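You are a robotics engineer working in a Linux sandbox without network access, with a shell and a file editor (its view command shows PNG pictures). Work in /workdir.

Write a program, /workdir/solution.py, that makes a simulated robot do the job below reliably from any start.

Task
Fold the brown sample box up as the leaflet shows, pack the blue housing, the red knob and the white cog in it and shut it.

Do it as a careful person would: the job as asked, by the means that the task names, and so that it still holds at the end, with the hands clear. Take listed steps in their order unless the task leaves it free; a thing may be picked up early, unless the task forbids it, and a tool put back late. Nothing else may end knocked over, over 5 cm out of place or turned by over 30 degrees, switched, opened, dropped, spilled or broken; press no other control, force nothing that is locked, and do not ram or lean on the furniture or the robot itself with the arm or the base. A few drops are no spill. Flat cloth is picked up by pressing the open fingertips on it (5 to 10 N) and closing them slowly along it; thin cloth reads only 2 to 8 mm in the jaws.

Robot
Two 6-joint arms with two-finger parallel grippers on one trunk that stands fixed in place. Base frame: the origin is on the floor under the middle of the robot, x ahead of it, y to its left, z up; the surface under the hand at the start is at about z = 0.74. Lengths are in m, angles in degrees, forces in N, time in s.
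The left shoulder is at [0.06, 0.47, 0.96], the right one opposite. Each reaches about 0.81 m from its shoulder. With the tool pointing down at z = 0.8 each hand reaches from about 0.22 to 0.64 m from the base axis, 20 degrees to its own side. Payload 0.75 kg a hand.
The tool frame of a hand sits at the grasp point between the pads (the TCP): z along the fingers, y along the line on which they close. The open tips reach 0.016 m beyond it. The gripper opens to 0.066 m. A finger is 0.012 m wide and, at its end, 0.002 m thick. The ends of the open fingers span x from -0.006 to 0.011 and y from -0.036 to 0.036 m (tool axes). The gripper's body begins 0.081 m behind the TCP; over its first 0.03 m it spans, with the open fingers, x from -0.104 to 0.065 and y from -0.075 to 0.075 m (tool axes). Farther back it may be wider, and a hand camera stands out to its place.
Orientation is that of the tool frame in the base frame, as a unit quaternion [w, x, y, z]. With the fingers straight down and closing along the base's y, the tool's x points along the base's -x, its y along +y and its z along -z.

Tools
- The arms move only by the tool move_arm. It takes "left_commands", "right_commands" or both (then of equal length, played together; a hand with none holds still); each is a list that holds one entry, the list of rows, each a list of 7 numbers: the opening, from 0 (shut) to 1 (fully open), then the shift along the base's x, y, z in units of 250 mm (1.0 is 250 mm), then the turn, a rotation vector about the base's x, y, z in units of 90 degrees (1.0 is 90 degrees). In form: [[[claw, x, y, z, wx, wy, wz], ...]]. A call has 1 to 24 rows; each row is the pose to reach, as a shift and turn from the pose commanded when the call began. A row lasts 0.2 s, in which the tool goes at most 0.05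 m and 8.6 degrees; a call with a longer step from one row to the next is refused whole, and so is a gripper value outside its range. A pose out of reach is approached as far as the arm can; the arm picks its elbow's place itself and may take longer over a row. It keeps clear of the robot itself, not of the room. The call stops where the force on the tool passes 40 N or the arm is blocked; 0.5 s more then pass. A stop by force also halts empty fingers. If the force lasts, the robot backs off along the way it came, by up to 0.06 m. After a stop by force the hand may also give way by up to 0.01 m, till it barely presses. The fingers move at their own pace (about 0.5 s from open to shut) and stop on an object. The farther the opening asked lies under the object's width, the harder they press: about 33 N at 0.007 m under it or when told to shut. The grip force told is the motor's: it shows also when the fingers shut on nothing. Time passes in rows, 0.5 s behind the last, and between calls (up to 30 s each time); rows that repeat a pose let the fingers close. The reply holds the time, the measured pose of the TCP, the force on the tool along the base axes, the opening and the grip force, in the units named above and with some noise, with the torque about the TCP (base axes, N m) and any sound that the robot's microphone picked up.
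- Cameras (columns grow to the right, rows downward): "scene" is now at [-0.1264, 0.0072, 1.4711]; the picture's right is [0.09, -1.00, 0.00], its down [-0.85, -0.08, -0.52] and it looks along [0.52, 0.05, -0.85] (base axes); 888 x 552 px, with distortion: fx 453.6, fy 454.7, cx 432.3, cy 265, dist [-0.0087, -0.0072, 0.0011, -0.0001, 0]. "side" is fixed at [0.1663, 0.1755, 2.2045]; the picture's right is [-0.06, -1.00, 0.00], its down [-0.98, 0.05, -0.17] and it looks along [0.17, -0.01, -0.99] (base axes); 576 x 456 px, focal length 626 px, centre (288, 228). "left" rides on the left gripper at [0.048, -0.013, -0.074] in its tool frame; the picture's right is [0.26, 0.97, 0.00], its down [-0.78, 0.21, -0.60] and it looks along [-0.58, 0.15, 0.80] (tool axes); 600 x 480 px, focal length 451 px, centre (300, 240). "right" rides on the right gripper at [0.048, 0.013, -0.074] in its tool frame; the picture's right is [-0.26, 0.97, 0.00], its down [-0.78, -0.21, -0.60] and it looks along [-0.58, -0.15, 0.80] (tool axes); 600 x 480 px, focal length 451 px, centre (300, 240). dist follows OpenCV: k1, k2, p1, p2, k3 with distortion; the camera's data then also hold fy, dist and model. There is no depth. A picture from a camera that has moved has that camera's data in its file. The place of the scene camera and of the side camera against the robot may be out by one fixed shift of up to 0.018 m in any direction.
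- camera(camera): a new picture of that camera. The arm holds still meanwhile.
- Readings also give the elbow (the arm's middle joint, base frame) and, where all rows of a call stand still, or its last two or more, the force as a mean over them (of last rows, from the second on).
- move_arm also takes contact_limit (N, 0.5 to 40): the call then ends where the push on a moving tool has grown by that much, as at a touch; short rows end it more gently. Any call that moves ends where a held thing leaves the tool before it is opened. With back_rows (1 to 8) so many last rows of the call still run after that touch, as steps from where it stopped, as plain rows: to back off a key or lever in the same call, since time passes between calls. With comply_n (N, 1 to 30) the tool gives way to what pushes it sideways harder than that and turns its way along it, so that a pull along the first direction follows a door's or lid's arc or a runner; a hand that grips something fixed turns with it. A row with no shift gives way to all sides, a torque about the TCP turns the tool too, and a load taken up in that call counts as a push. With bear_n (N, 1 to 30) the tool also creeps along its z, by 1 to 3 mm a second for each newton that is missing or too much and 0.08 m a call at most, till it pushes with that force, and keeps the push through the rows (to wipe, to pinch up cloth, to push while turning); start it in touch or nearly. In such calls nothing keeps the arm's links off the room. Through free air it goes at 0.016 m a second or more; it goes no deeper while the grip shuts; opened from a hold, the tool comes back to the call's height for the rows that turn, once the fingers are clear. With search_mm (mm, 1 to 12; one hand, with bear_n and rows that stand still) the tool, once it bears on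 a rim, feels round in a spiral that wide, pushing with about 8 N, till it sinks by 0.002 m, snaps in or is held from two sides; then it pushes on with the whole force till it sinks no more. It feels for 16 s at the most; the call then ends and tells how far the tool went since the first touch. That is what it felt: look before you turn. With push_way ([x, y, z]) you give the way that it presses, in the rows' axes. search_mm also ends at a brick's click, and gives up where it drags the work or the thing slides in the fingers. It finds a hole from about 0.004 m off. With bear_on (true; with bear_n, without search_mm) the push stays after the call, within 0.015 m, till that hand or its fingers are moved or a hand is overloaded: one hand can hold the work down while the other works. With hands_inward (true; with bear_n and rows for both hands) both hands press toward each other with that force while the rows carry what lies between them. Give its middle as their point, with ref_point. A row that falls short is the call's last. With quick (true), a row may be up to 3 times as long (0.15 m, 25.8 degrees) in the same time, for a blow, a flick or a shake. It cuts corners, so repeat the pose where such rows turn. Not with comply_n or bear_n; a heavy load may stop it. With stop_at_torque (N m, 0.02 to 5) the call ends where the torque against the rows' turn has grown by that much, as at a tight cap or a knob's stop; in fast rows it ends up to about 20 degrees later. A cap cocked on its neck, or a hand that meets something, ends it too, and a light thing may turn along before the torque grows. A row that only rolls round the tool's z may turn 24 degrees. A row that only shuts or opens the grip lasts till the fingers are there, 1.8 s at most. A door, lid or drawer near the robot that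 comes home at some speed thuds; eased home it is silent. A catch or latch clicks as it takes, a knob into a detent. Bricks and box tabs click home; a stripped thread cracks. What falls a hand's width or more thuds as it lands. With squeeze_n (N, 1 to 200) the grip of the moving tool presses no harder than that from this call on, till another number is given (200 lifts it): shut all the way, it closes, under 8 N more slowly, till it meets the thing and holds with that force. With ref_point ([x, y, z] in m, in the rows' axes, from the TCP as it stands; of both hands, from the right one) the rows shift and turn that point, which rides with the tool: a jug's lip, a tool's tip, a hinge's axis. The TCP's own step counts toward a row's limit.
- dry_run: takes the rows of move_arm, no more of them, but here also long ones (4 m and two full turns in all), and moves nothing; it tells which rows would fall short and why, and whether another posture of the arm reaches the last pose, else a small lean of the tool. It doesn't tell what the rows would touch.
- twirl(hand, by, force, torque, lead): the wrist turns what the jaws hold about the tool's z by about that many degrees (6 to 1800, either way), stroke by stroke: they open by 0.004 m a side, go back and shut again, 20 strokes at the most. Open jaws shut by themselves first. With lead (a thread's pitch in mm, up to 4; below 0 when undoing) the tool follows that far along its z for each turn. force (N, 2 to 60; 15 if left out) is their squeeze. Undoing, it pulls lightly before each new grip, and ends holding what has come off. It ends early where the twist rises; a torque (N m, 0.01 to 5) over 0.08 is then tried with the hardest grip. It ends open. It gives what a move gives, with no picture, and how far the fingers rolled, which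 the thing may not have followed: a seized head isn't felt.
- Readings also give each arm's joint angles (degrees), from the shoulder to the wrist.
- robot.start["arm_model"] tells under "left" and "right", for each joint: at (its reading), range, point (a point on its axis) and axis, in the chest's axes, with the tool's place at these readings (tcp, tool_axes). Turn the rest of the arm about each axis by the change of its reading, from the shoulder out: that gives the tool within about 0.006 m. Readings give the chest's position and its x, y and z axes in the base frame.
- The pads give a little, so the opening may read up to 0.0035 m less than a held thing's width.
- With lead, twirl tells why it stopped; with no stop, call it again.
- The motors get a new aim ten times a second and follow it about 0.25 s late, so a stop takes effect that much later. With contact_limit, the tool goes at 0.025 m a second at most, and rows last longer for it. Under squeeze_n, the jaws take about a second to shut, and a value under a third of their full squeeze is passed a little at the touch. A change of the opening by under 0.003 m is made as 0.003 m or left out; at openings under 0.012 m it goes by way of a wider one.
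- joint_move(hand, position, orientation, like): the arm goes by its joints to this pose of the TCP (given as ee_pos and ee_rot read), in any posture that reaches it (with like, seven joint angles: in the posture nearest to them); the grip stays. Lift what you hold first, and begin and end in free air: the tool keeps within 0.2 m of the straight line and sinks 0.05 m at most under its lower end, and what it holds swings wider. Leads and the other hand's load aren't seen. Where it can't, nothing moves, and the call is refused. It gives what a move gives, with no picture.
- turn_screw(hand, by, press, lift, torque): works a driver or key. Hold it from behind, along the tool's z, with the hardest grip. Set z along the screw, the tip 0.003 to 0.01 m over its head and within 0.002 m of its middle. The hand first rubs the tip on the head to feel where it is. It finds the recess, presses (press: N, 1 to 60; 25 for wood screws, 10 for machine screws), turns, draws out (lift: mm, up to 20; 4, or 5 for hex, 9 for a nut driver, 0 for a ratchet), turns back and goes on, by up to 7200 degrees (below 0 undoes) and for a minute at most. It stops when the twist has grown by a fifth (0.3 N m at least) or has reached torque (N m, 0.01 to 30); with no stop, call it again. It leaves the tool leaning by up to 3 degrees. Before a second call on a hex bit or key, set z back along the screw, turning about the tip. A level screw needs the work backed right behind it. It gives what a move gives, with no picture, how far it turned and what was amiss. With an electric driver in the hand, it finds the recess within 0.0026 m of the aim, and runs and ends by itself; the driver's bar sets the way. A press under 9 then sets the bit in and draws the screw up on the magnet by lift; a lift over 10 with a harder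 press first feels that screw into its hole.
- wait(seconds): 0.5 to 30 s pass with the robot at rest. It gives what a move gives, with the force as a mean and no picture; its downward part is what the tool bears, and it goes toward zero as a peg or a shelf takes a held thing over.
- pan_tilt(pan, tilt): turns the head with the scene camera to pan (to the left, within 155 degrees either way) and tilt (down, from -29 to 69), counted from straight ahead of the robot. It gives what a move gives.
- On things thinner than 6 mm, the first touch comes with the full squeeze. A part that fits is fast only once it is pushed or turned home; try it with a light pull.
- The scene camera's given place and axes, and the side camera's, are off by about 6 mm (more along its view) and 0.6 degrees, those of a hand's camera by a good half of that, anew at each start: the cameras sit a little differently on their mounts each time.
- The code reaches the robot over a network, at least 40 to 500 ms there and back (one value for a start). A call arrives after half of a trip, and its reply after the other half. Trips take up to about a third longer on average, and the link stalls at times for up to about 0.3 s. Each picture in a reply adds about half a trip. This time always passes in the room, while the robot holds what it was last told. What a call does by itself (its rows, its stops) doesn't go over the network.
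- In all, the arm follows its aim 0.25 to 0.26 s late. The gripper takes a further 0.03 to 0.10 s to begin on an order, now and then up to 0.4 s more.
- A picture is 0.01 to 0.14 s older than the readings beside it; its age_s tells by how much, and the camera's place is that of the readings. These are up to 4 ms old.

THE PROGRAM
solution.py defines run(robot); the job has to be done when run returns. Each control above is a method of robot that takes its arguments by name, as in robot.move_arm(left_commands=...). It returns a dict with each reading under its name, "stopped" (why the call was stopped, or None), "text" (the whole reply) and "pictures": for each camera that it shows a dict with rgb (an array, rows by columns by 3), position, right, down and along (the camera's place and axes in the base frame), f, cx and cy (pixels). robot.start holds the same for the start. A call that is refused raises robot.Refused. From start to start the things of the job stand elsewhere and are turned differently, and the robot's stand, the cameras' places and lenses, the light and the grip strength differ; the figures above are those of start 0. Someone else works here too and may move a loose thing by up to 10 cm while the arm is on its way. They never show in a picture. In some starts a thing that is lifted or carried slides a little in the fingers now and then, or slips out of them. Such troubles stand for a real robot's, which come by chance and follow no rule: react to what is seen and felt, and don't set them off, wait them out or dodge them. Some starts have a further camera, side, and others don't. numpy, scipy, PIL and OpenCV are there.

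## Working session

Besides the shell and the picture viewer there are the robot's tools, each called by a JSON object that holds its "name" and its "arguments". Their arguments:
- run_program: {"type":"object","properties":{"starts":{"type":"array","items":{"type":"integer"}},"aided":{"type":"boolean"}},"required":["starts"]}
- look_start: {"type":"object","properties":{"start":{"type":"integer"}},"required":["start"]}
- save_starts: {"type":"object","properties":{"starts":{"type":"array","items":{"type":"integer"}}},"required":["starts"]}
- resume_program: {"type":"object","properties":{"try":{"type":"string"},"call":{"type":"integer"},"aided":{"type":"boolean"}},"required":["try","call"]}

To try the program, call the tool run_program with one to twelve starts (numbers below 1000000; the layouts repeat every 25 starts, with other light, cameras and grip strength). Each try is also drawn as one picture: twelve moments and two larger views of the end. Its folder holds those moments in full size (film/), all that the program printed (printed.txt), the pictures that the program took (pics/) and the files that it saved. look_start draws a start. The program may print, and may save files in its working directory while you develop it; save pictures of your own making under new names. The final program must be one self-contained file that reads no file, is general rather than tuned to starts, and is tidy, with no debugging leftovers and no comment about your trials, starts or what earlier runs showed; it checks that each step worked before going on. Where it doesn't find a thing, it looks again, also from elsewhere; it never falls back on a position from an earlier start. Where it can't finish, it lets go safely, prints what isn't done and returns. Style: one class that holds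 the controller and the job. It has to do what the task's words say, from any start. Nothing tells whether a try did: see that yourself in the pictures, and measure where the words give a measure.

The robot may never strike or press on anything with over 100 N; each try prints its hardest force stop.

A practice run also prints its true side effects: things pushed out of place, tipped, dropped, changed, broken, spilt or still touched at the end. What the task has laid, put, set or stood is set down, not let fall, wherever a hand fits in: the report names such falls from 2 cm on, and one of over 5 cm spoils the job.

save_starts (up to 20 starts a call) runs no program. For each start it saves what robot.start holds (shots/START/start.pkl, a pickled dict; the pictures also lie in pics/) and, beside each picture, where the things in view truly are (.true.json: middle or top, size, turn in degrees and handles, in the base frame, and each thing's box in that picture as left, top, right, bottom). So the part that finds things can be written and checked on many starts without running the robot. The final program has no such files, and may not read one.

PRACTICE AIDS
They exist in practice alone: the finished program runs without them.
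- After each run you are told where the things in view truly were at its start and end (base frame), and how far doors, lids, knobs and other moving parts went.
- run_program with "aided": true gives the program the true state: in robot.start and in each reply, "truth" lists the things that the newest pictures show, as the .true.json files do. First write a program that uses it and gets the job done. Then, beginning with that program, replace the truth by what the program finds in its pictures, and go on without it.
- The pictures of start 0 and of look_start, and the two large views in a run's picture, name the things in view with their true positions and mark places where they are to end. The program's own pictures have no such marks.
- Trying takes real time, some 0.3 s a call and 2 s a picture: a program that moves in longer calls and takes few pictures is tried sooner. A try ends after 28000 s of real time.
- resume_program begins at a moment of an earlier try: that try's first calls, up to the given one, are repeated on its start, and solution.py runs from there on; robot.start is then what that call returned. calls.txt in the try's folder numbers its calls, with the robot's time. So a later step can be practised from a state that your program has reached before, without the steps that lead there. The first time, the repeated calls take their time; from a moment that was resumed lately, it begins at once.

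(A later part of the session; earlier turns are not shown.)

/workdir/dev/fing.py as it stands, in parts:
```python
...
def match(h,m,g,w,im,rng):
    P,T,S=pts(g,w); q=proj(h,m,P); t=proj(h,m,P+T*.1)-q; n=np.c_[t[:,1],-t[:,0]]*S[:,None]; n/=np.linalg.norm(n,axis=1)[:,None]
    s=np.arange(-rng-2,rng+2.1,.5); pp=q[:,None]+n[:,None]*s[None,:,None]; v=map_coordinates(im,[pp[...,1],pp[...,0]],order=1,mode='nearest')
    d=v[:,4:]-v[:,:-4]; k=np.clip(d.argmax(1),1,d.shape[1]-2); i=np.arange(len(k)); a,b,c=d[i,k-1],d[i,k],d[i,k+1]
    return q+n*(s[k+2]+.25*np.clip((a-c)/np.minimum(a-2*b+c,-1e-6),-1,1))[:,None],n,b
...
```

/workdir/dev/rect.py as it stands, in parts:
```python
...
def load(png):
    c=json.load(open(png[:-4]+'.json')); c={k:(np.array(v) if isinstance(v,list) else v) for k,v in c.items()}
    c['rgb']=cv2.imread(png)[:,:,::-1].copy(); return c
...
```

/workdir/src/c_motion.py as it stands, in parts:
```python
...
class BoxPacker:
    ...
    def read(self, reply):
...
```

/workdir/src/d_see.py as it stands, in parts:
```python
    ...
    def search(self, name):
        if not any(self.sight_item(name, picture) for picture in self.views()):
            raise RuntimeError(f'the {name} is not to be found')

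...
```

{"name": "run_program", "arguments": {"starts": [1,2,3,5,6,9,10], "aided": true}}

```text
start 1: the program ran to its end; ended at 1255 s after 643 calls; force stops 2, the hardest at 60 N; side effects: none; picture: runs/067_start1/film.png
truly, at the start (base frame, m): brown sample box middle [0.462, -0.085, 0.741], turned -2.0 degrees; blue housing middle [0.407, 0.352, 0.75], turned -175.0 degrees; brown sample box inside top [0.462, -0.084, 0.743], turned -2.0 degrees; red knob middle [0.304, -0.275, 0.75], turned 104.0 degrees; white cog middle [0.641, -0.3, 0.75], turned 158.0 degrees; brown sample box left back ear middle [0.348, 0.027, 0.741], turned to 0.0 degrees (shut 90.0, open 0.0); brown sample box left lid wing middle [0.363, 0.134, 0.741], turned to 0.0 degrees (shut 90.0, open 0.0); brown sample box back wall middle [0.466, 0.023, 0.741], turned to -0.0 degrees (shut 90.0, open 0.0); brown sample box lid middle [0.471, 0.126, 0.741], turned to 0.0 degrees (shut 90.0, open 0.0); brown sample box left side middle [0.344, -0.08, 0.741], turned to 0.0 degrees (shut 90.0, open 0.0); brown sample box inner wall middle [0.455, -0.253, 0.741], turned to -0.0 degrees (shut 90.0, open 0.0); brown sample box wall top middle [0.456, -0.223, 0.741], turned to -0.0 degrees (shut 90.0, open 0.0); brown sample box left front ear middle [0.34, -0.188, 0.741], turned to -0.0 degrees (shut 90.0, open 0.0); brown sample box front wall middle [0.458, -0.193, 0.741], turned to -0.0 degrees (shut 90.0, open 0.0); brown sample box lid flap middle [0.475, 0.224, 0.741], turned to 0.0 degrees (shut 90.0, open 0.0); brown sample box right lid wing middle [0.578, 0.125, 0.741], turned to 0.0 degrees (shut 90.0, open 0.0)
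truly, at the end (base frame, m): brown sample box middle [0.376, -0.033, 0.741], turned 2.0 degrees; blue housing middle [0.402, 0.417, 0.75], turned 170.0 degrees; brown sample box inside top [0.376, -0.032, 0.743], turned 2.0 degrees; red knob middle [0.387, -0.423, 0.75], turned 74.0 degrees; white cog middle [0.641, -0.3, 0.75], turned 158.0 degrees; brown sample box lid flap middle [0.367, 0.264, 0.799], turned to 40.9 degrees (shut 90.0, open 0.0); brown sample box left lid wing middle [0.284, 0.172, 0.788], turned to 92.2 degrees (shut 90.0, open 0.0); spacer tube middle [0.325, -0.757, 0.828], turned -90.0 degrees; brown sample box lid middle [0.37, 0.175, 0.767], turned to -0.9 degrees (shut 90.0, open 0.0); brown sample box right lid wing middle [0.453, 0.177, 0.787], turned to 101.9 degrees (shut 90.0, open 0.0); trimmed frame middle [0.517, -0.726, 0.815], turned 179.0 degrees; brown sample box wall top middle [0.379, -0.112, 0.795], turned to 78.6 degrees (shut 90.0, open 0.0); spacer tube middle [0.325, -0.817, 0.828], turned -90.0 degrees; brown sample box left front ear middle [0.316, -0.114, 0.768], turned to 89.6 degrees (shut 90.0, open 0.0); brown sample box front wall middle [0.379, -0.115, 0.768], turned to 89.6 degrees (shut 90.0, open 0.0); brown sample box inner wall middle [0.379, -0.108, 0.77], turned to 100.5 degrees (shut 90.0, open 0.0)
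truly, parts that move: brown sample box left back ear turns from 90 (shut) to 0 (open) degrees: 0 at the start, -71 to 146.9 on the way, 85.2 at the end; brown sample box left lid wing turns from 90 (shut) to 0 (open) degrees: 0 at the start, 0 to 156.8 on the way, 92.2 at the end; brown sample box back wall turns from 90 (shut) to 0 (open) degrees: -0 at the start, -1.1 to 12 on the way, 11.9 at the end; brown sample box lid turns from 90 (shut) to 0 (open) degrees: 0 at the start, -1.7 to 13.9 on the way, -0.9 at the end; brown sample box left side turns from 90 (shut) to 0 (open) degrees: 0 at the start, 0 to 158.7 on the way, 89.6 at the end; brown sample box inner wall turns from 90 (shut) to 0 (open) degrees: -0 at the start, -0.1 to 117.6 on the way, 100.5 at the end; brown sample box wall top turns from 90 (shut) to 0 (open) degrees: -0 at the start, -0 to 98.2 on the way, 78.6 at the end; brown sample box left front ear turns from 90 (shut) to 0 (open) degrees: -0 at the start, -71 to 147.3 on the way, 89.6 at the end
Trying again: the housing is not where it was seen.
Trying again: the box is not as it was seen.
Trying again: the left hand was stopped: stopped in row 14 (left hand): the force on the tool passed its limit at 57 N (the readings are from after the stop); the commanded pose is now the measured one.
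Trying again: the left hand was stopped: stopped in row 14 (left hand): the force on the tool passed its limit at 60 N (the readings are from after the stop); the commanded pose is now the measured one.
stop tries step 11

start 2: the program ran to its end; ended at 355 s after 177 calls; force stops 3, the hardest at 40 N; side effects: none; picture: runs/067_start2/film.png
truly, at the start (base frame, m): brown sample box middle [0.385, 0.042, 0.741], turned 155.0 degrees; blue housing middle [0.336, 0.352, 0.75], turned -116.0 degrees; brown sample box inside top [0.385, 0.041, 0.743], turned 155.0 degrees; red knob middle [0.58, -0.291, 0.75], turned 176.0 degrees; white cog middle [0.477, -0.19, 0.75], turned 164.0 degrees; brown sample box left lid wing middle [0.393, -0.198, 0.741], turned to 0.0 degrees (shut 90.0, open 0.0); brown sample box left back ear middle [0.448, -0.105, 0.741], turned to 0.0 degrees (shut 90.0, open 0.0); brown sample box lid middle [0.297, -0.15, 0.741], turned to -0.0 degrees (shut 90.0, open 0.0); brown sample box right front ear middle [0.323, 0.189, 0.741], turned to -0.0 degrees (shut 90.0, open 0.0); brown sample box front wall middle [0.431, 0.141, 0.741], turned to -0.0 degrees (shut 90.0, open 0.0); brown sample box wall top middle [0.443, 0.168, 0.741], turned to -0.0 degrees (shut 90.0, open 0.0); brown sample box back wall middle [0.34, -0.056, 0.741], turned to -0.0 degrees (shut 90.0, open 0.0); brown sample box inner wall middle [0.455, 0.194, 0.741], turned to -0.0 degrees (shut 90.0, open 0.0); brown sample box lid flap middle [0.256, -0.239, 0.741], turned to 0.0 degrees (shut 90.0, open 0.0); brown sample box right side middle [0.278, 0.092, 0.741], turned to -0.0 degrees (shut 90.0, open 0.0); brown sample box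 left side middle [0.493, -0.007, 0.741], turned to -0.0 degrees (shut 90.0, open 0.0)
truly, at the end (base frame, m): brown sample box middle [0.373, 0.044, 0.742], turned 168.0 degrees; blue housing middle [0.336, 0.352, 0.75], turned -116.0 degrees; brown sample box inside top [0.373, 0.042, 0.743], turned 168.0 degrees; red knob middle [0.58, -0.291, 0.75], turned 176.0 degrees; white cog middle [0.38, -0.422, 0.75], turned 151.0 degrees; brown sample box lid flap middle [0.307, -0.259, 0.742], turned to 0.0 degrees (shut 90.0, open 0.0); spacer tube middle [0.325, -0.757, 0.828], turned -90.0 degrees; brown sample box right front ear middle [0.295, 0.171, 0.765], turned to -7.7 degrees (shut 90.0, open 0.0); brown sample box inner wall middle [0.409, 0.208, 0.742], turned to 0.0 degrees (shut 90.0, open 0.0); brown sample box wall top middle [0.403, 0.179, 0.742], turned to 0.0 degrees (shut 90.0, open 0.0); brown sample box lid middle [0.328, -0.162, 0.742], turned to -0.1 degrees (shut 90.0, open 0.0); brown sample box left lid wing middle [0.432, -0.189, 0.742], turned to 0.0 degrees (shut 90.0, open 0.0); brown sample box front wall middle [0.396, 0.15, 0.742], turned to 0.0 degrees (shut 90.0, open 0.0); trimmed frame middle [0.517, -0.726, 0.815], turned 179.0 degrees; spacer tube middle [0.325, -0.817, 0.828], turned -90.0 degrees; brown sample box right lid wing middle [0.222, -0.143, 0.742], turned to -0.0 degrees (shut 90.0, open 0.0)
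truly, parts that move: brown sample box left lid wing turns from 90 (shut) to 0 (open) degrees: 0 at the start, 0 to 0 on the way, 0 at the end; brown sample box left back ear turns from 90 (shut) to 0 (open) degrees: 0 at the start, 0 to 0.4 on the way, 0.4 at the end; brown sample box lid turns from 90 (shut) to 0 (open) degrees: -0 at the start, -0.1 to -0 on the way, -0.1 at the end; brown sample box right front ear turns from 90 (shut) to 0 (open) degrees: -0 at the start, -23.5 to -0 on the way, -7.7 at the end; brown sample box front wall turns from 90 (shut) to 0 (open) degrees: -0 at the start, -0 to 0.1 on the way, 0 at the end; brown sample box wall top turns from 90 (shut) to 0 (open) degrees: -0 at the start, -0 to -0 on the way, 0 at the end; brown sample box back wall turns from 90 (shut) to 0 (open) degrees: -0 at the start, -0 to 0.1 on the way, 0.1 at the end; brown sample box inner wall turns from 90 (shut) to 0 (open) degrees: -0 at the start, -0 to -0 on the way, 0 at the end
Trying again: the left hand was stopped: stopped in row 24 (left hand): the force on the tool passed its limit at 40 N (the readings are from after the stop); the commanded pose is now the measured one.
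Trying again: the right hand was stopped: stopped in row 7 (right hand): the held thing left the tool; the commanded pose is now the measured one.
Trying again: the left hand was stopped: out of reach.
Trying again: the left hand was stopped: stopped in row 2 (left hand): the force on the tool passed its limit at 40 N (the readings are from after the stop) (hand on the robot's body); the commanded pose is now the measured one.
Trying again: the left hand was stopped: stopped in row 2 (left hand): the force on the tool passed its limit at 40 N (the readings are from after the stop) (hand on the robot's body); the commanded pose is now the measured one.
Not done: fold one side, fold the other side, fold the left front ear, fold the right front ear, fold the left back ear, fold the right back ear, lock the front wall, fold the left lid wing, fold the right lid wing, fold the lid flap, raise the back wall, pack the housing, pack the knob, pack the cog, shut the lid.

start 3: the program ran to its end; ended at 278 s after 130 calls; force stops 0; side effects: sample box is still touched; sample box left side is still touched; picture: runs/067_start3/film.png
truly, at the start (base frame, m): brown sample box middle [0.305, -0.075, 0.741], turned -33.0 degrees; blue housing middle [0.459, 0.439, 0.75], turned -24.0 degrees; brown sample box inside top [0.306, -0.073, 0.743], turned -33.0 degrees; red knob middle [0.349, -0.314, 0.75], turned 30.0 degrees; white cog middle [0.429, -0.303, 0.75], turned 20.0 degrees; brown sample box back wall middle [0.364, 0.017, 0.741], turned to -0.0 degrees (shut 90.0, open 0.0); brown sample box left back ear middle [0.264, 0.08, 0.741], turned to 0.0 degrees (shut 90.0, open 0.0); brown sample box lid middle [0.419, 0.103, 0.741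], turned to 0.0 degrees (shut 90.0, open 0.0); brown sample box left lid wing middle [0.33, 0.164, 0.741], turned to 0.0 degrees (shut 90.0, open 0.0); brown sample box left side middle [0.206, -0.011, 0.741], turned to 0.0 degrees (shut 90.0, open 0.0); brown sample box lid flap middle [0.472, 0.186, 0.741], turned to 0.0 degrees (shut 90.0, open 0.0); brown sample box right front ear middle [0.347, -0.229, 0.741], turned to -0.0 degrees (shut 90.0, open 0.0); brown sample box right lid wing middle [0.511, 0.048, 0.741], turned to 0.0 degrees (shut 90.0, open 0.0); brown sample box right back ear middle [0.463, -0.048, 0.741], turned to 0.0 degrees (shut 90.0, open 0.0); brown sample box right side middle [0.405, -0.138, 0.741], turned to 0.0 degrees (shut 90.0, open 0.0); brown sample box front wall middle [0.247, -0.166, 0.741], turned to -0.0 degrees (shut 90.0, open 0.0)
truly, at the end (base frame, m): brown sample box middle [0.407, -0.033, 0.741], turned 0.0 degrees; blue housing middle [0.459, 0.439, 0.75], turned -24.0 degrees; brown sample box inside top [0.407, -0.032, 0.743], turned 0.0 degrees; red knob middle [0.394, -0.415, 0.75], turned 12.0 degrees; white cog middle [0.429, -0.303, 0.75], turned 20.0 degrees; brown sample box left side middle [0.289, -0.033, 0.745], turned to 7.8 degrees (shut 90.0, open 0.0); brown sample box right side middle [0.498, -0.034, 0.768], turned to 91.3 degrees (shut 90.0, open 0.0); brown sample box left front ear middle [0.289, -0.141, 0.745], turned to 0.1 degrees (shut 90.0, open 0.0); brown sample box right front ear middle [0.517, -0.134, 0.768], turned to -40.7 degrees (shut 90.0, open 0.0); brown sample box right back ear middle [0.517, 0.067, 0.768], turned to -40.7 degrees (shut 90.0, open 0.0); brown sample box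 left back ear middle [0.29, 0.074, 0.745], turned to 0.1 degrees (shut 90.0, open 0.0); brown sample box front wall middle [0.407, -0.142, 0.742], turned to 0.0 degrees (shut 90.0, open 0.0); brown sample box back wall middle [0.407, 0.075, 0.741], turned to 0.0 degrees (shut 90.0, open 0.0); brown sample box wall top middle [0.407, -0.172, 0.742], turned to 0.0 degrees (shut 90.0, open 0.0); brown sample box inner wall middle [0.407, -0.201, 0.742], turned to 0.0 degrees (shut 90.0, open 0.0); brown sample box lid middle [0.408, 0.178, 0.742], turned to -0.0 degrees (shut 90.0, open 0.0)
truly, parts that move: brown sample box back wall turns from 90 (shut) to 0 (open) degrees: -0 at the start, -0 to -0 on the way, 0 at the end; brown sample box left back ear turns from 90 (shut) to 0 (open) degrees: 0 at the start, 0 to 0.2 on the way, 0.1 at the end; brown sample box lid turns from 90 (shut) to 0 (open) degrees: 0 at the start, 0 to 0 on the way, -0 at the end; brown sample box left lid wing turns from 90 (shut) to 0 (open) degrees: 0 at the start, 0 to 0 on the way, 0 at the end; brown sample box left side turns from 90 (shut) to 0 (open) degrees: 0 at the start, 0 to 7.8 on the way, 7.8 at the end; brown sample box lid flap turns from 90 (shut) to 0 (open) degrees: 0 at the start, 0 to 0 on the way, 0 at the end; brown sample box right front ear turns from 90 (shut) to 0 (open) degrees: -0 at the start, -74.8 to -0 on the way, -40.7 at the end; brown sample box right lid wing turns from 90 (shut) to 0 (open) degrees: 0 at the start, 0 to 0 on the way, 0 at the end
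Trying again: the left hand was stopped: out of reach.
Giving up: the left hand was stopped: out of reach.
The hands could not be taken away: the left hand was stopped: out of reach.
Not done: fold the other side, fold the left front ear, fold the right front ear, fold the left back ear, fold the right back ear, lock the front wall, fold the left lid wing, fold the right lid wing, fold the lid flap, raise the back wall, pack the housing, pack the knob, pack the cog, shut the lid.

start 5: the program ran to its end; ended at 220 s after 83 calls; force stops 1, the hardest at 40 N; side effects: sample gear is still touched; picture: runs/067_start5/film.png
truly, at the start (base frame, m): brown sample box middle [0.345, 0.166, 0.741], turned 177.0 degrees; blue housing middle [0.365, 0.492, 0.75], turned 118.0 degrees; brown sample box inside top [0.345, 0.165, 0.743], turned 177.0 degrees; red knob middle [0.263, -0.318, 0.75], turned -59.0 degrees; white cog middle [0.483, -0.263, 0.75], turned -102.0 degrees; brown sample box front wall middle [0.35, 0.274, 0.741], turned to -0.0 degrees (shut 90.0, open 0.0); brown sample box lid middle [0.335, -0.045, 0.741], turned to 0.0 degrees (shut 90.0, open 0.0); brown sample box right lid wing middle [0.228, -0.043, 0.741], turned to 0.0 degrees (shut 90.0, open 0.0); brown sample box wall top middle [0.351, 0.304, 0.741], turned to -0.0 degrees (shut 90.0, open 0.0); brown sample box inner wall middle [0.352, 0.334, 0.741], turned to -0.0 degrees (shut 90.0, open 0.0); brown sample box left side middle [0.463, 0.161, 0.741], turned to 0.0 degrees (shut 90.0, open 0.0); brown sample box left front ear middle [0.467, 0.268, 0.741], turned to -0.0 degrees (shut 90.0, open 0.0); brown sample box back wall middle [0.34, 0.058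, 0.741], turned to -0.0 degrees (shut 90.0, open 0.0); brown sample box lid flap middle [0.331, -0.143, 0.741], turned to 0.0 degrees (shut 90.0, open 0.0); brown sample box right side middle [0.227, 0.172, 0.741], turned to 0.0 degrees (shut 90.0, open 0.0); brown sample box right back ear middle [0.222, 0.064, 0.741], turned to 0.0 degrees (shut 90.0, open 0.0)
truly, at the end (base frame, m): brown sample box middle [0.34, 0.166, 0.742], turned 179.0 degrees; blue housing middle [0.365, 0.492, 0.75], turned 118.0 degrees; brown sample box inside top [0.34, 0.165, 0.743], turned 179.0 degrees; red knob middle [0.263, -0.318, 0.75], turned -59.0 degrees; white cog middle [0.419, -0.413, 0.758], turned -121.0 degrees; brown sample box inner wall middle [0.343, 0.334, 0.742], turned to -0.0 degrees (shut 90.0, open 0.0); trimmed frame middle [0.467, -0.676, 0.815], turned 179.0 degrees; brown sample box lid flap middle [0.334, -0.143, 0.742], turned to 0.0 degrees (shut 90.0, open 0.0); brown sample box wall top middle [0.342, 0.305, 0.742], turned to -0.0 degrees (shut 90.0, open 0.0); brown sample box front wall middle [0.342, 0.275, 0.742], turned to 0.0 degrees (shut 90.0, open 0.0); brown sample box right front ear middle [0.224, 0.276, 0.742], turned to 0.0 degrees (shut 90.0, open 0.0); brown sample box left front ear middle [0.449, 0.266, 0.769], turned to -36.3 degrees (shut 90.0, open 0.0); trimmed frame middle [0.451, -0.744, 0.815], turned -1.0 degrees; spacer tube middle [0.275, -0.707, 0.828], turned -90.0 degrees; peg board middle [0.275, -0.737, 0.76], turned -90.0 degrees; brown sample box left lid wing middle [0.443, -0.05, 0.742], turned to 0.0 degrees (shut 90.0, open 0.0)
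truly, parts that move: brown sample box front wall turns from 90 (shut) to 0 (open) degrees: -0 at the start, -0 to 0.1 on the way, 0 at the end; brown sample box lid turns from 90 (shut) to 0 (open) degrees: 0 at the start, 0 to 0 on the way, -0 at the end; brown sample box right lid wing turns from 90 (shut) to 0 (open) degrees: 0 at the start, 0 to 0 on the way, 0 at the end; brown sample box wall top turns from 90 (shut) to 0 (open) degrees: -0 at the start, -0 to -0 on the way, -0 at the end; brown sample box inner wall turns from 90 (shut) to 0 (open) degrees: -0 at the start, -0 to -0 on the way, -0 at the end; brown sample box left side turns from 90 (shut) to 0 (open) degrees: 0 at the start, 0 to 158.3 on the way, 92.3 at the end; brown sample box left front ear turns from 90 (shut) to 0 (open) degrees: -0 at the start, -69.7 to -0 on the way, -36.3 at the end; brown sample box back wall turns from 90 (shut) to 0 (open) degrees: -0 at the start, -0 to -0 on the way, 0 at the end
Trying again: the right hand was stopped: stopped in row 2 (right hand): the force on the tool passed its limit at 40 N (the readings are from after the stop); the commanded pose is now the measured one.
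Giving up: the right hand was stopped: stopped in row 1 (right hand): the force on the tool changed by as much as was asked; the commanded pose now lies on the row's line, as far along as the tool got.
The hands could not be taken away: the right hand was stopped: stopped in row 1 (right hand): the force on the tool changed by as much as was asked; the commanded pose now lies on the row's line, as far along as the tool got.
Not done: fold the other side, fold the left front ear, fold the right front ear, fold the left back ear, fold the right back ear, lock the front wall, fold the left lid wing, fold the right lid wing, fold the lid flap, raise the back wall, pack the housing, pack the knob, pack the cog, shut the lid.

start 6: the program ran to its end; ended at 1738 s after 732 calls; force stops 4, the hardest at 63 N; side effects: none; picture: runs/067_start6/film.png
truly, at the start (base frame, m): brown sample box middle [0.424, 0.186, 0.741], turned 116.0 degrees; blue housing middle [0.354, 0.486, 0.75], turned 93.0 degrees; brown sample box inside top [0.422, 0.185, 0.743], turned 116.0 degrees; red knob middle [0.554, -0.073, 0.75], turned -71.0 degrees; white cog middle [0.277, -0.308, 0.75], turned -139.0 degrees; brown sample box left lid wing middle [0.277, -0.004, 0.741], turned to 0.0 degrees (shut 90.0, open 0.0); brown sample box left back ear middle [0.378, 0.033, 0.741], turned to 0.0 degrees (shut 90.0, open 0.0); brown sample box left side middle [0.475, 0.08, 0.741], turned to -0.0 degrees (shut 90.0, open 0.0); brown sample box lid middle [0.234, 0.094, 0.741], turned to -0.0 degrees (shut 90.0, open 0.0); brown sample box back wall middle [0.326, 0.139, 0.741], turned to -0.0 degrees (shut 90.0, open 0.0); brown sample box right side middle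 [0.372, 0.293, 0.741], turned to 0.0 degrees (shut 90.0, open 0.0); brown sample box lid flap middle [0.145, 0.051, 0.741], turned to -0.0 degrees (shut 90.0, open 0.0); brown sample box right back ear middle [0.276, 0.246, 0.741], turned to 0.0 degrees (shut 90.0, open 0.0); brown sample box right front ear middle [0.469, 0.339, 0.741], turned to -0.0 degrees (shut 90.0, open 0.0); brown sample box front wall middle [0.521, 0.233, 0.741], turned to -0.0 degrees (shut 90.0, open 0.0); brown sample box left front ear middle [0.572, 0.127, 0.741], turned to -0.0 degrees (shut 90.0, open 0.0)
truly, at the end (base frame, m): brown sample box middle [0.382, 0.034, 0.741], turned 178.0 degrees; blue housing middle [0.354, 0.486, 0.75], turned 93.0 degrees; brown sample box inside top [0.382, 0.033, 0.743], turned 178.0 degrees; red knob middle [0.597, -0.025, 0.75], turned -100.0 degrees; white cog middle [0.382, -0.416, 0.75], turned -166.0 degrees; brown sample box lid flap middle [0.373, -0.262, 0.801], turned to 42.4 degrees (shut 90.0, open 0.0); spacer tube middle [0.275, -0.707, 0.828], turned -90.0 degrees; trimmed frame middle [0.467, -0.676, 0.815], turned 179.0 degrees; brown sample box right lid wing middle [0.292, -0.171, 0.788], turned to 99.4 degrees (shut 90.0, open 0.0); spacer tube middle [0.275, -0.767, 0.828], turned -90.0 degrees; trimmed frame middle [0.451, -0.744, 0.815], turned -1.0 degrees; brown sample box lid middle [0.376, -0.174, 0.768], turned to -0.8 degrees (shut 90.0, open 0.0); brown sample box left lid wing middle [0.458, -0.176, 0.788], turned to 102.1 degrees (shut 90.0, open 0.0); peg board middle [0.275, -0.737, 0.76], turned -90.0 degrees; brown sample box wall top middle [0.384, 0.113, 0.795], turned to 78.7 degrees (shut 90.0, open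 0.0); brown sample box right front ear middle [0.322, 0.115, 0.768], turned to 89.6 degrees (shut 90.0, open 0.0)
truly, parts that move: brown sample box left lid wing turns from 90 (shut) to 0 (open) degrees: 0 at the start, 0 to 172 on the way, 102.1 at the end; brown sample box left back ear turns from 90 (shut) to 0 (open) degrees: 0 at the start, -27.9 to 147.1 on the way, 85.5 at the end; brown sample box left side turns from 90 (shut) to 0 (open) degrees: -0 at the start, -0 to 146.9 on the way, 89.8 at the end; brown sample box lid turns from 90 (shut) to 0 (open) degrees: -0 at the start, -1.4 to 14.4 on the way, -0.8 at the end; brown sample box back wall turns from 90 (shut) to 0 (open) degrees: -0 at the start, -0.8 to 12.1 on the way, 12.1 at the end; brown sample box right side turns from 90 (shut) to 0 (open) degrees: 0 at the start, 0 to 156.1 on the way, 89.4 at the end; brown sample box lid flap turns from 90 (shut) to 0 (open) degrees: -0 at the start, -0 to 88.9 on the way, 42.4 at the end; brown sample box right back ear turns from 90 (shut) to 0 (open) degrees: 0 at the start, -62.9 to 146.3 on the way, 84.9 at the end
Trying again: the left hand was stopped: stopped in row 23 (left hand): the force on the tool passed its limit at 41 N (the readings are from after the stop); the commanded pose is now the measured one.
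Trying again: the right hand was stopped: stopped in row 2 (right hand): the force on the tool passed its limit at 40 N (the readings are from after the stop); the commanded pose is now the measured one.
Trying again: the right hand was stopped: stopped in row 14 (right hand): the force on the tool passed its limit at 59 N (the readings are from after the stop); the commanded pose is now the measured one.
Trying again: the right hand was stopped: stopped in row 14 (right hand): the force on the tool passed its limit at 63 N (the readings are from after the stop); the commanded pose is now the measured one.
stop tries step 11

start 9: the program ran to its end; ended at 248 s after 115 calls; force stops 1, the hardest at 40 N; side effects: none; picture: runs/067_start9/film.png
truly, at the start (base frame, m): brown sample box middle [0.373, 0.096, 0.741], turned -142.0 degrees; blue housing middle [0.401, 0.381, 0.75], turned 63.0 degrees; brown sample box inside top [0.375, 0.095, 0.743], turned -142.0 degrees; red knob middle [0.489, -0.357, 0.75], turned 177.0 degrees; white cog middle [0.522, -0.27, 0.75], turned -78.0 degrees; brown sample box right lid wing middle [0.419, -0.139, 0.741], turned to 0.0 degrees (shut 90.0, open 0.0); brown sample box right back ear middle [0.346, -0.061, 0.741], turned to 0.0 degrees (shut 90.0, open 0.0); brown sample box lid middle [0.502, -0.071, 0.741], turned to 0.0 degrees (shut 90.0, open 0.0); brown sample box front wall middle [0.307, 0.182, 0.741], turned to -0.0 degrees (shut 90.0, open 0.0); brown sample box lid flap middle [0.562, -0.149, 0.741], turned to 0.0 degrees (shut 90.0, open 0.0); brown sample box wall top middle [0.289, 0.206, 0.741], turned to -0.0 degrees (shut 90.0, open 0.0); brown sample box back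 wall middle [0.44, 0.011, 0.741], turned to -0.0 degrees (shut 90.0, open 0.0); brown sample box inner wall middle [0.271, 0.229, 0.741], turned to -0.0 degrees (shut 90.0, open 0.0); brown sample box right front ear middle [0.214, 0.11, 0.741], turned to -0.0 degrees (shut 90.0, open 0.0); brown sample box right side middle [0.28, 0.024, 0.741], turned to 0.0 degrees (shut 90.0, open 0.0); brown sample box left front ear middle [0.401, 0.254, 0.741], turned to -0.0 degrees (shut 90.0, open 0.0)
truly, at the end (base frame, m): brown sample box middle [0.472, 0.039, 0.742], turned 177.0 degrees; blue housing middle [0.401, 0.381, 0.75], turned 63.0 degrees; brown sample box inside top [0.472, 0.037, 0.743], turned 177.0 degrees; brown sample box right side middle [0.354, 0.045, 0.742], turned to 0.6 degrees (shut 90.0, open 0.0); brown sample box right back ear middle [0.349, -0.063, 0.742], turned to -0.0 degrees (shut 90.0, open 0.0); brown sample box front wall middle [0.478, 0.147, 0.742], turned to -0.0 degrees (shut 90.0, open 0.0); brown sample box left side middle [0.563, 0.034, 0.768], turned to 90.7 degrees (shut 90.0, open 0.0); brown sample box right front ear middle [0.36, 0.152, 0.742], turned to 0.1 degrees (shut 90.0, open 0.0); brown sample box back wall middle [0.467, -0.069, 0.741], turned to 0.0 degrees (shut 90.0, open 0.0); brown sample box wall top middle [0.479, 0.177, 0.741], turned to 0.0 degrees (shut 90.0, open 0.0); brown sample box left front ear middle [0.587, 0.134, 0.768], turned to -41.0 degrees (shut 90.0, open 0.0); brown sample box inner wall middle [0.481, 0.206, 0.742], turned to 0.0 degrees (shut 90.0, open 0.0); brown sample box left back ear middle [0.578, -0.067, 0.768], turned to -41.0 degrees (shut 90.0, open 0.0); brown sample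 box right lid wing middle [0.354, -0.17, 0.742], turned to 0.0 degrees (shut 90.0, open 0.0); brown sample box lid middle [0.462, -0.172, 0.741], turned to 0.0 degrees (shut 90.0, open 0.0); brown sample box left lid wing middle [0.569, -0.181, 0.742], turned to 0.1 degrees (shut 90.0, open 0.0)
truly, parts that move: brown sample box right lid wing turns from 90 (shut) to 0 (open) degrees: 0 at the start, 0 to 0 on the way, 0 at the end; brown sample box right back ear turns from 90 (shut) to 0 (open) degrees: 0 at the start, 0 to 0.1 on the way, -0 at the end; brown sample box lid turns from 90 (shut) to 0 (open) degrees: 0 at the start, -0.1 to 0.1 on the way, 0 at the end; brown sample box front wall turns from 90 (shut) to 0 (open) degrees: -0 at the start, -0 to 0.3 on the way, -0 at the end; brown sample box lid flap turns from 90 (shut) to 0 (open) degrees: 0 at the start, 0 to 0 on the way, 0 at the end; brown sample box wall top turns from 90 (shut) to 0 (open) degrees: -0 at the start, -0.1 to -0 on the way, 0 at the end; brown sample box back wall turns from 90 (shut) to 0 (open) degrees: -0 at the start, -0.7 to -0 on the way, 0 at the end; brown sample box inner wall turns from 90 (shut) to 0 (open) degrees: -0 at the start, -0 to -0 on the way, 0 at the end
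Trying again: the right hand was stopped: out of reach.
Giving up: the right hand was stopped: stopped in row 4 (right hand): the force on the tool passed its limit at 40 N (the readings are from after the stop); the commanded pose is now the measured one.
The hands could not be taken away: the left hand was stopped: out of reach.
Not done: fold the other side, fold the left front ear, fold the right front ear, fold the left back ear, fold the right back ear, lock the front wall, fold the left lid wing, fold the right lid wing, fold the lid flap, raise the back wall, pack the housing, pack the knob, pack the cog, shut the lid.

start 10: the program ran to its end; ended at 50 s after 30 calls; force stops 1, the hardest at 40 N; side effects: sample gear is still touched; picture: runs/067_start10/film.png
truly, at the start (base frame, m): brown sample box middle [0.411, -0.118, 0.741], turned 8.0 degrees; blue housing middle [0.333, 0.333, 0.75], turned 149.0 degrees; brown sample box inside top [0.411, -0.116, 0.743], turned 8.0 degrees; red knob middle [0.674, -0.167, 0.75], turned -162.0 degrees; white cog middle [0.307, -0.315, 0.75], turned -13.0 degrees; brown sample box lid middle [0.38, 0.091, 0.741], turned to 0.0 degrees (shut 90.0, open 0.0); brown sample box left lid wing middle [0.273, 0.078, 0.741], turned to 0.0 degrees (shut 90.0, open 0.0); brown sample box back wall middle [0.395, -0.011, 0.741], turned to -0.0 degrees (shut 90.0, open 0.0); brown sample box left back ear middle [0.278, -0.029, 0.741], turned to 0.0 degrees (shut 90.0, open 0.0); brown sample box lid flap middle [0.365, 0.188, 0.741], turned to 0.0 degrees (shut 90.0, open 0.0); brown sample box right lid wing middle [0.486, 0.11, 0.741], turned to 0.0 degrees (shut 90.0, open 0.0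); brown sample box left front ear middle [0.31, -0.242, 0.741], turned to -0.0 degrees (shut 90.0, open 0.0); brown sample box front wall middle [0.427, -0.225, 0.741], turned to -0.0 degrees (shut 90.0, open 0.0); brown sample box wall top middle [0.431, -0.255, 0.741], turned to -0.0 degrees (shut 90.0, open 0.0); brown sample box right back ear middle [0.512, 0.006, 0.741], turned to 0.0 degrees (shut 90.0, open 0.0); brown sample box left side middle [0.294, -0.135, 0.741], turned to 0.0 degrees (shut 90.0, open 0.0)
truly, at the end (base frame, m): brown sample box middle [0.411, -0.118, 0.741], turned 8.0 degrees; blue housing middle [0.333, 0.333, 0.75], turned 149.0 degrees; brown sample box inside top [0.411, -0.116, 0.743], turned 8.0 degrees; red knob middle [0.674, -0.167, 0.75], turned -162.0 degrees; white cog middle [0.409, -0.421, 0.758], turned -36.0 degrees; brown sample box inner wall middle [0.436, -0.284, 0.741], turned to -0.0 degrees (shut 90.0, open 0.0); brown sample box wall top middle [0.431, -0.255, 0.741], turned to -0.0 degrees (shut 90.0, open 0.0); brown sample box front wall middle [0.427, -0.225, 0.741], turned to -0.0 degrees (shut 90.0, open 0.0); brown sample box left front ear middle [0.31, -0.242, 0.741], turned to -0.0 degrees (shut 90.0, open 0.0); brown sample box right front ear middle [0.543, -0.207, 0.741], turned to -0.0 degrees (shut 90.0, open 0.0); brown sample box left side middle [0.294, -0.135, 0.741], turned to 0.0 degrees (shut 90.0, open 0.0); trimmed frame middle [0.517, -0.726, 0.815], turned 179.0 degrees; brown sample box right side middle [0.528, -0.101, 0.741], turned to 0.0 degrees (shut 90.0, open 0.0); spacer tube middle [0.325, -0.757, 0.828], turned -90.0 degrees; brown sample box lid flap middle [0.365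, 0.188, 0.741], turned to 0.0 degrees (shut 90.0, open 0.0); peg board middle [0.325, -0.787, 0.76], turned -90.0 degrees
truly, parts that move: brown sample box lid turns from 90 (shut) to 0 (open) degrees: 0 at the start, 0 to 0 on the way, 0 at the end; brown sample box left lid wing turns from 90 (shut) to 0 (open) degrees: 0 at the start, 0 to 0 on the way, 0 at the end; brown sample box back wall turns from 90 (shut) to 0 (open) degrees: -0 at the start, -0 to -0 on the way, -0 at the end; brown sample box left back ear turns from 90 (shut) to 0 (open) degrees: 0 at the start, 0 to 0 on the way, 0 at the end; brown sample box lid flap turns from 90 (shut) to 0 (open) degrees: 0 at the start, 0 to 0 on the way, 0 at the end; brown sample box right lid wing turns from 90 (shut) to 0 (open) degrees: 0 at the start, 0 to 0 on the way, 0 at the end; brown sample box left front ear turns from 90 (shut) to 0 (open) degrees: -0 at the start, -0 to -0 on the way, -0 at the end; brown sample box front wall turns from 90 (shut) to 0 (open) degrees: -0 at the start, -0 to -0 on the way, -0 at the end
Trying again: the right hand was stopped: stopped in row 2 (right hand): the force on the tool passed its limit at 40 N (the readings are from after the stop); the commanded pose is now the measured one.
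Giving up: the right hand was stopped: stopped in row 1 (right hand): the force on the tool changed by as much as was asked; the commanded pose now lies on the row's line, as far along as the tool got.
The hands could not be taken away: the right hand was stopped: stopped in row 1 (right hand): the force on the tool changed by as much as was asked; the commanded pose now lies on the row's line, as far along as the tool got.
Not done: fold one side, fold the other side, fold the left front ear, fold the right front ear, fold the left back ear, fold the right back ear, lock the front wall, fold the left lid wing, fold the right lid wing, fold the lid flap, raise the back wall, pack the housing, pack the knob, pack the cog, shut the lid.
```

```bash
cd /workdir; cat > dev/nt.py <<'EOF'
"""nt.py RUN [a b]: trouble lines with context, or a call range"""
import sys,glob,re
L=open(glob.glob(f'/workdir/runs/{sys.argv[1]}/notes.txt')[0]).read().split('\n')
def short(l):
    l=re.sub(r'the (left|right) hand was stopped: (stopped in )?',r'\1 ',l); l=re.sub(r' \((left|right) hand\): the force on the tool p?',' F',l); l=re.sub(r"\('(\w+)', \d+\),? ?",r'\1 ',l)
    return l[:190].rstrip()
if len(sys.argv)>2:
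    c=0
    for l in L:
        m=re.match(r'\[(\d+)\]',l); c=int(m[1]) if m else c
        if int(sys.argv[2])<=c<=int(sys.argv[3]) and not l.startswith('   STOP'): print(short(l))
else:
    L=[l for l in L if not l.startswith('   STOP') and 'namespace' not in l]
    for i,l in enumerate(L):
        if 'TROUBLE' in l or (i+1<len(L) and 'TROUBLE' in L[i+1]) or 'cost=' in l or 'SOUND' in l or re.search(r'err.* [a-z]+[+-]\d\d',l): print(short(l))
EOF
for s in 10 5 3 9; do echo "--- $s"; python3 dev/nt.py 067_start$s 13 999 | grep -v "item"; done
```

```text
--- 10
[13] survey @411,-118,8 err 7,6,0.2  w0.02
    namespace(front=np.float64(0.2520000000000001), right=np.float64(-0.5619999999999998), left=np.float64(0.6)) (array([0.67, 0.14, 0.74]), array([-0.99,  0.12,  0.  ]), np.float64(0.223626
== 1 [13] prepared
[21] floor 2 r:e-2,-1,2 F-0,1,29 w66 @411,-118,8
[23] gripped r:e-3,-2,-0 F3,3,-1 w39 @411,-118,8
[27] set down r:e2,0,1 F-2,1,15 w39 @411,-118,8
[28] TROUBLE right row 2 (right hand): the force on the tool[set_down go move ] r:e0,0,0 F-4,-0,-1 w49 @411,-118,8
[29] TROUBLE right row 1 (right hand): the force on the tool[recover go move ] r:e0,0,0 F2,-0,5 w39 @411,-118,8

--- 5
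[13] survey @345,166,177 err 4,-5,0.5  w0.03
    namespace(front=np.float64(0.20203529792617736), right=np.float64(-0.5239999999999998), left=np.float64(0.6)) (array([0.6 , 0.18, 0.74]), array([-0.99, -0.14,  0.  ]), np.float64(0.22317
== 1 [13] prepared
[31] prised l:e-4,3,1 F25,-5,-4 w66 r:e-1,-1,0 F-3,6,19 w0 ls=29 @342,166,178
[38] survey ls=9 @342,166,178 err 3,-5,0.0  w0.03
[58] peak l:e7,1,7 F7,-1,21 w66 r:e-2,-1,1 F-1,-2,15 w0 ls=146 lfe=-27 lbe=-27 @340,167,179
[66] survey ls=92 lfe=-36 lbe=-36 @340,166,179 err 1,-3,0.2  w0.03
== 2 [66] fold one side
[73] floor 1 r:e-2,-1,1 F-8,-3,15 w66 @340,166,179
[75] gripped r:e-5,-0,-1 F1,0,-0 w40 @340,166,179
[80] set down r:e-0,-0,-1 F-7,-1,15 w39 @340,166,179
[81] TROUBLE right row 2 (right hand): the force on the tool[set_down go move ] r:e0,0,0 F3,-0,3 w46 @340,166,179
[82] TROUBLE right row 1 (right hand): the force on the tool[recover go move ] r:e0,0,0 F-2,0,5 w39 @340,166,179

--- 3
[13] survey @305,-75,-33 err 1,-5,0.3  w0.01
    namespace(front=np.float64(0.20579227809272127), right=np.float64(-0.5779999999999998), left=np.float64(0.6)) (array([0.6 , 0.1 , 0.74]), array([-1.  , -0.09,  0.  ]), np.float64(0.22477
== 1 [13] prepared
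[20] floor 0 r:e-1,-1,0 F1,-1,13 w66 @305,-75,-33
[22] gripped r:e-1,-1,1 F4,1,-2 w32 @305,-75,-33
[26] set down r:e1,-0,1 F-1,-1,10 w32 @305,-75,-33
[30] survey @305,-75,-33 err 1,-5,0.3  w0.01
[39] nudge -1.0 r:e-2,-1,-1 F1,2,-5 w0 @305,-75,-33
[40] nudge -0.0 r:e-0,-1,-1 F-8,-5,3 w0 @305,-75,-33
[41] nudge 0.2 r:e-0,-1,-1 F-8,-6,3 w0 @311,-71,-31
[42] nudge 0.4 r:e0,-1,-0 F-8,-5,2 w0 @317,-67,-29
[43] nudge 0.0 r:e-0,-2,-0 F-8,-5,3 w0 @323,-63,-26
[44] nudge 0.3 r:e-0,-1,0 F-8,-5,3 w0 @328,-58,-24
[45] nudge -0.1 r:e-1,-1,-0 F-9,-5,3 w0 @334,-53,-22
[46] nudge 0.8 r:e0,-2,1 F-9,-7,3 w0 @339,-48,-20
[49] survey @339,-48,-20 err 0,-5,-0.6  w0.01
[68] prised l:e1,-1,2 F-3,-4,17 w0 r:e-4,-0,5 F22,0,-2 w66 rs=35 @339,-48,-20
[74] survey rs=12 @339,-48,-20 err 2,-5,-0.5  w0.01
[91] peak l:e1,0,1 F2,-3,15 w0 r:e7,-1,9 F0,-5,27 w66 rs=146 rfe=-23 rbe=-23 @339,-48,-20
[98] survey rs=93 rfe=-41 rbe=-41 @339,-48,-20 err 3,-5,-0.5  w0.01
== 2 [98] fold one side
[105] clamped r:e-1,0,0 F11,10,-1 w2 @338,-48,-20
[110] survey rs=91 @406,-34,0 err 2,-5,-0.4  w0.03
[128] TROUBLE left out of reach[lift prise move ] l:e0,0,0 F-14,-1,-10 w66 r:e0,0,0 F9,4,16 w0 ls=8 @407,-33,0
[129] TROUBLE left out of reach[recover go move ] l:e0,0,0 F-13,-2,-10 w66 r:e0,0,0 F9,4,16 w0 @407,-33,0

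--- 9
[13] survey @373,96,-142 err 1,-1,-0.6  w0.02
    namespace(front=np.float64(0.2030027554242524), right=np.float64(-0.5199999999999998), left=np.float64(0.6)) (array([0.65, 0.1 , 0.74]), array([-0.99, -0.13,  0.  ]), np.float64(0.224876
== 1 [13] prepared
[30] prised l:e-3,-3,5 F19,6,-1 w66 r:e-1,-0,-0 F-7,-7,18 w0 ls=36 @373,96,-142
[36] survey ls=13 @373,96,-142 err 2,-1,-0.7  w0.02
[51] peak l:e5,2,10 F-3,8,27 w66 r:e0,-1,1 F2,4,15 w0 ls=147 lfe=-26 lbe=-26 @373,96,-142
[58] survey ls=94 lfe=-41 lbe=-41 @373,96,-142 err 2,-1,-0.8  w0.02
== 2 [58] fold one side
[67] floor -1 r:e-3,-2,-1 F-8,-4,14 w66 @373,96,-142
[69] gripped r:e-3,0,-2 F1,0,1 w39 @373,96,-142
[74] set down r:e2,0,-2 F0,-1,5 w39 @373,96,-142
[78] survey @373,96,-142 err 2,-1,-0.7  w0.02
[83] clamped l:e-1,1,-2 F1,-2,3 w2 @373,95,-142
[88] survey ls=91 @409,40,-180 err 1,-2,0.4  w0.02
[109] TROUBLE right out of reach[lift prise move ] l:e0,0,0 F10,-6,15 w0 r:e0,0,0 F-17,-6,-4 w66 @409,40,-180
[113] TROUBLE right row 4 (right hand): the force on the tool[recover go move ] l:e0,0,0 F-0,2,3 w0 r:e0,0,0 F2,3,-1 w65 @472,39,177
```

```bash
cd /workdir; cat > dev/tx.py <<'EOF'
import sys,pickle,glob
d=glob.glob(f'/workdir/runs/{sys.argv[1]}')[0]; L=pickle.load(open(d+'/log.pkl','rb')); h=sys.argv[2]; o={'left':'right','right':'left'}[h]
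for l in L:
    if str(l['call']) in sys.argv[3:]:
        print(l['call'],' | '.join(t.replace(h+'_','').replace('out of reach, approached as far as the arm can','OOR').replace('(the readings are from after the stop); the commanded pose is now the measured one','') for t in l['text'].split('\n') if not any(t.startswith(k) for k in('chest','head','truth','time',o+'_',h+'_m',h+'_el',h+'_ee_rot',h+'_fi',h+'_g','stops so',h+' joints allow')))[:600])
EOF
python3 dev/tx.py 067_start3 left 127 128 129 130; python3 dev/tx.py 067_start9 right 108 109 110 111 112 113 114; echo; python3 dev/nt.py 067_start2 13 999 | grep -v item
```

```text
127 ee_pos: [0.2967, -0.0397, 0.7627] | force: [-17.7, 6.9, 4.7] | joint angles: [66.2, 50.2, 0.0, 69.0, -4.0, 51.7, -29.8]
128 ee_pos: [0.2975, -0.0397, 0.7696] | force: [-14.1, -1.3, -9.7] | joint angles: [66.2, 49.7, 0.0, 68.6, -4.0, 53.0, -30.0] | left hand OOR: row 4 (row 4: the arm would meet the other arm; short by 0.008 m and 0.0 degrees)
129 ee_pos: [0.2975, -0.0397, 0.7696] | force: [-13.3, -1.8, -9.7] | joint angles: [66.2, 49.7, 0.0, 68.6, -4.0, 53.0, -30.0] | left hand OOR: row 1 (row 1: the arm would meet the other arm; short by 0.03 m and 3.0 degrees)
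130 ee_pos: [0.2975, -0.0398, 0.7697] | force: [-13.6, -0.8, -8.5] | joint angles: [66.2, 49.7, 0.0, 68.6, -4.0, 53.0, -30.0] | left hand OOR: row 1 (row 1: the arm would meet the other arm; short by 0.03 m and 3.0 degrees)
108 ee_pos: [0.2966, 0.0469, 0.7623] | force: [-21.3, -17.0, 6.7] | joint angles: [66.6, 50.8, 0.0, 68.2, -4.2, 50.8, -22.9]
109 ee_pos: [0.2967, 0.0469, 0.7623] | force: [-17.5, -6.1, -4.5] | joint angles: [66.6, 50.8, 0.0, 68.1, -4.3, 50.8, -22.8] | right hand OOR: row 2 (row 2: the arm would meet the other arm; short by 0.016 m and 1.0 degrees)
110 ee_pos: [0.3212, 0.0368, 0.7637] | force: [-9.0, -0.7, -3.3] | joint angles: [64.1, 50.8, 0.0, 67.9, -5.0, 50.8, -22.9] | left joints allow a turn about the tool's z of: [180.0, -170.0]
111 ee_pos: [0.3553, 0.0207, 0.7664] | force: [0.1, 0.1, -3.9] | joint angles: [60.5, 50.7, 0.0, 67.7, -5.9, 50.6, -23.1] | left joints allow a turn about the tool's z of: [70.0, -160.0]
112 ee_pos: [0.3613, 0.0246, 0.7779] | force: [2.3, 2.3, -11.3] | joint angles: [60.2, 49.7, 0.0, 67.3, -5.8, 50.2, -22.8]
113 ee_pos: [0.3564, 0.0179, 0.7817] | force: [1.6, 2.5, -1.0] | joint angles: [60.4, 49.1, 0.0, 67.5, -5.9, 52.9, -22.8] | stopped in row 4 (right hand): the force on the tool passed its limit at 40 N 
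114 ee_pos: [0.3571, 0.0183, 0.782] | force: [1.1, 1.1, 0.4] | joint angles: [60.3, 49.1, 0.0, 67.5, -5.9, 52.7, -22.8] | left joints allow a turn about the tool's z of: [0.0, -140.0]

[13] survey @385,42,155 err 5,-4,0.6  w0.03
    namespace(front=np.float64(0.24400000000000013), right=np.float64(-0.5779999999999998), left=np.float64(0.6)) (array([0.67, 0.01, 0.74]), array([-0.99,  0.16,  0.  ]), np.float64(0.21967
== 1 [13] prepared
[34] prised l:e29,-1,17 F-1,1,-7 w66 r:e-1,-2,-1 F10,3,13 w0 @386,41,155
[40] survey @386,41,155 err 5,0,0.5  w0.03
[41] survey @386,41,155 err 5,0,0.5  w0.03
[60] prised l:e9,-1,11 F-17,12,1 w66 r:e1,-1,-2 F6,-2,17 w0 rs=40 @387,41,155
[66] survey rs=16 @387,41,155 err 5,3,0.2  w0.03
[83] TROUBLE left row 24 F[fold_flap sweep move ] l:e0,0,0 F7,-6,4 w66 r:e0,0,0 F1,-0,1 w0 rs=144 rfe=-24 rbe=-24 @387,41,155
[92] survey rs=78 rfe=-8 rbe=-8 @389,40,155 err 5,4,-0.0  w0.03
[100] floor -2 r:e-1,-1,-2 F5,4,8 w66 @389,40,155
[102] gripped r:e-3,-1,-2 F-5,-3,2 w40 @389,40,155
[103] TROUBLE right row 7 (right hand): the held thing left t[transfer carry move ] r:e0,0,0 F2,-0,-0 w0 @389,40,155
[108] survey @389,40,155 err 5,4,-0.0  w0.03
[116] floor -1 r:e-3,0,-1 F1,2,15 w66 @389,40,155
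[118] gripped r:e-3,-0,-2 F2,1,0 w40 @389,40,155
[123] set down r:e-4,-0,-2 F-0,0,4 w40 @389,40,155
[127] survey @389,40,155 err 5,4,-0.0  w0.03
    slide_box left alon=-40 side=-1 lean=0 shar=0.4 cost=2.72
[134] clamped l:e1,-1,-1 F-5,6,2 w2 rs=75 @388,41,155
[139] survey @369,41,164 err 6,2,0.2  w0.02
    slide_box left alon=0 side=-1 lean=0 shar=1 cost=6.55
[147] clamped l:e1,-5,2 F-5,12,20 w2 rs=73 @369,40,164
[148] TROUBLE left out of reach[bring slide_box move ] l:e0,0,0 F-3,15,16 w3 @373,44,168
[153] survey @373,44,168 err 6,2,-0.1  w0.02
    slide_box left alon=0 side=-1 lean=0 shar=1 cost=10.8
[160] TROUBLE left row 2 F[settle go move ] l:e0,0,0 F-0,3,5 w40 @373,44,168
[165] survey @373,44,168 err 6,1,-0.0  w0.02
    slide_box left alon=0 side=-1 lean=0 shar=1 cost=11.2
[172] TROUBLE left row 2 F[settle go move ] l:e0,0,0 F-2,6,5 w40 @373,44,168
[177] survey @373,44,168 err 6,1,-0.0  w0.02
```

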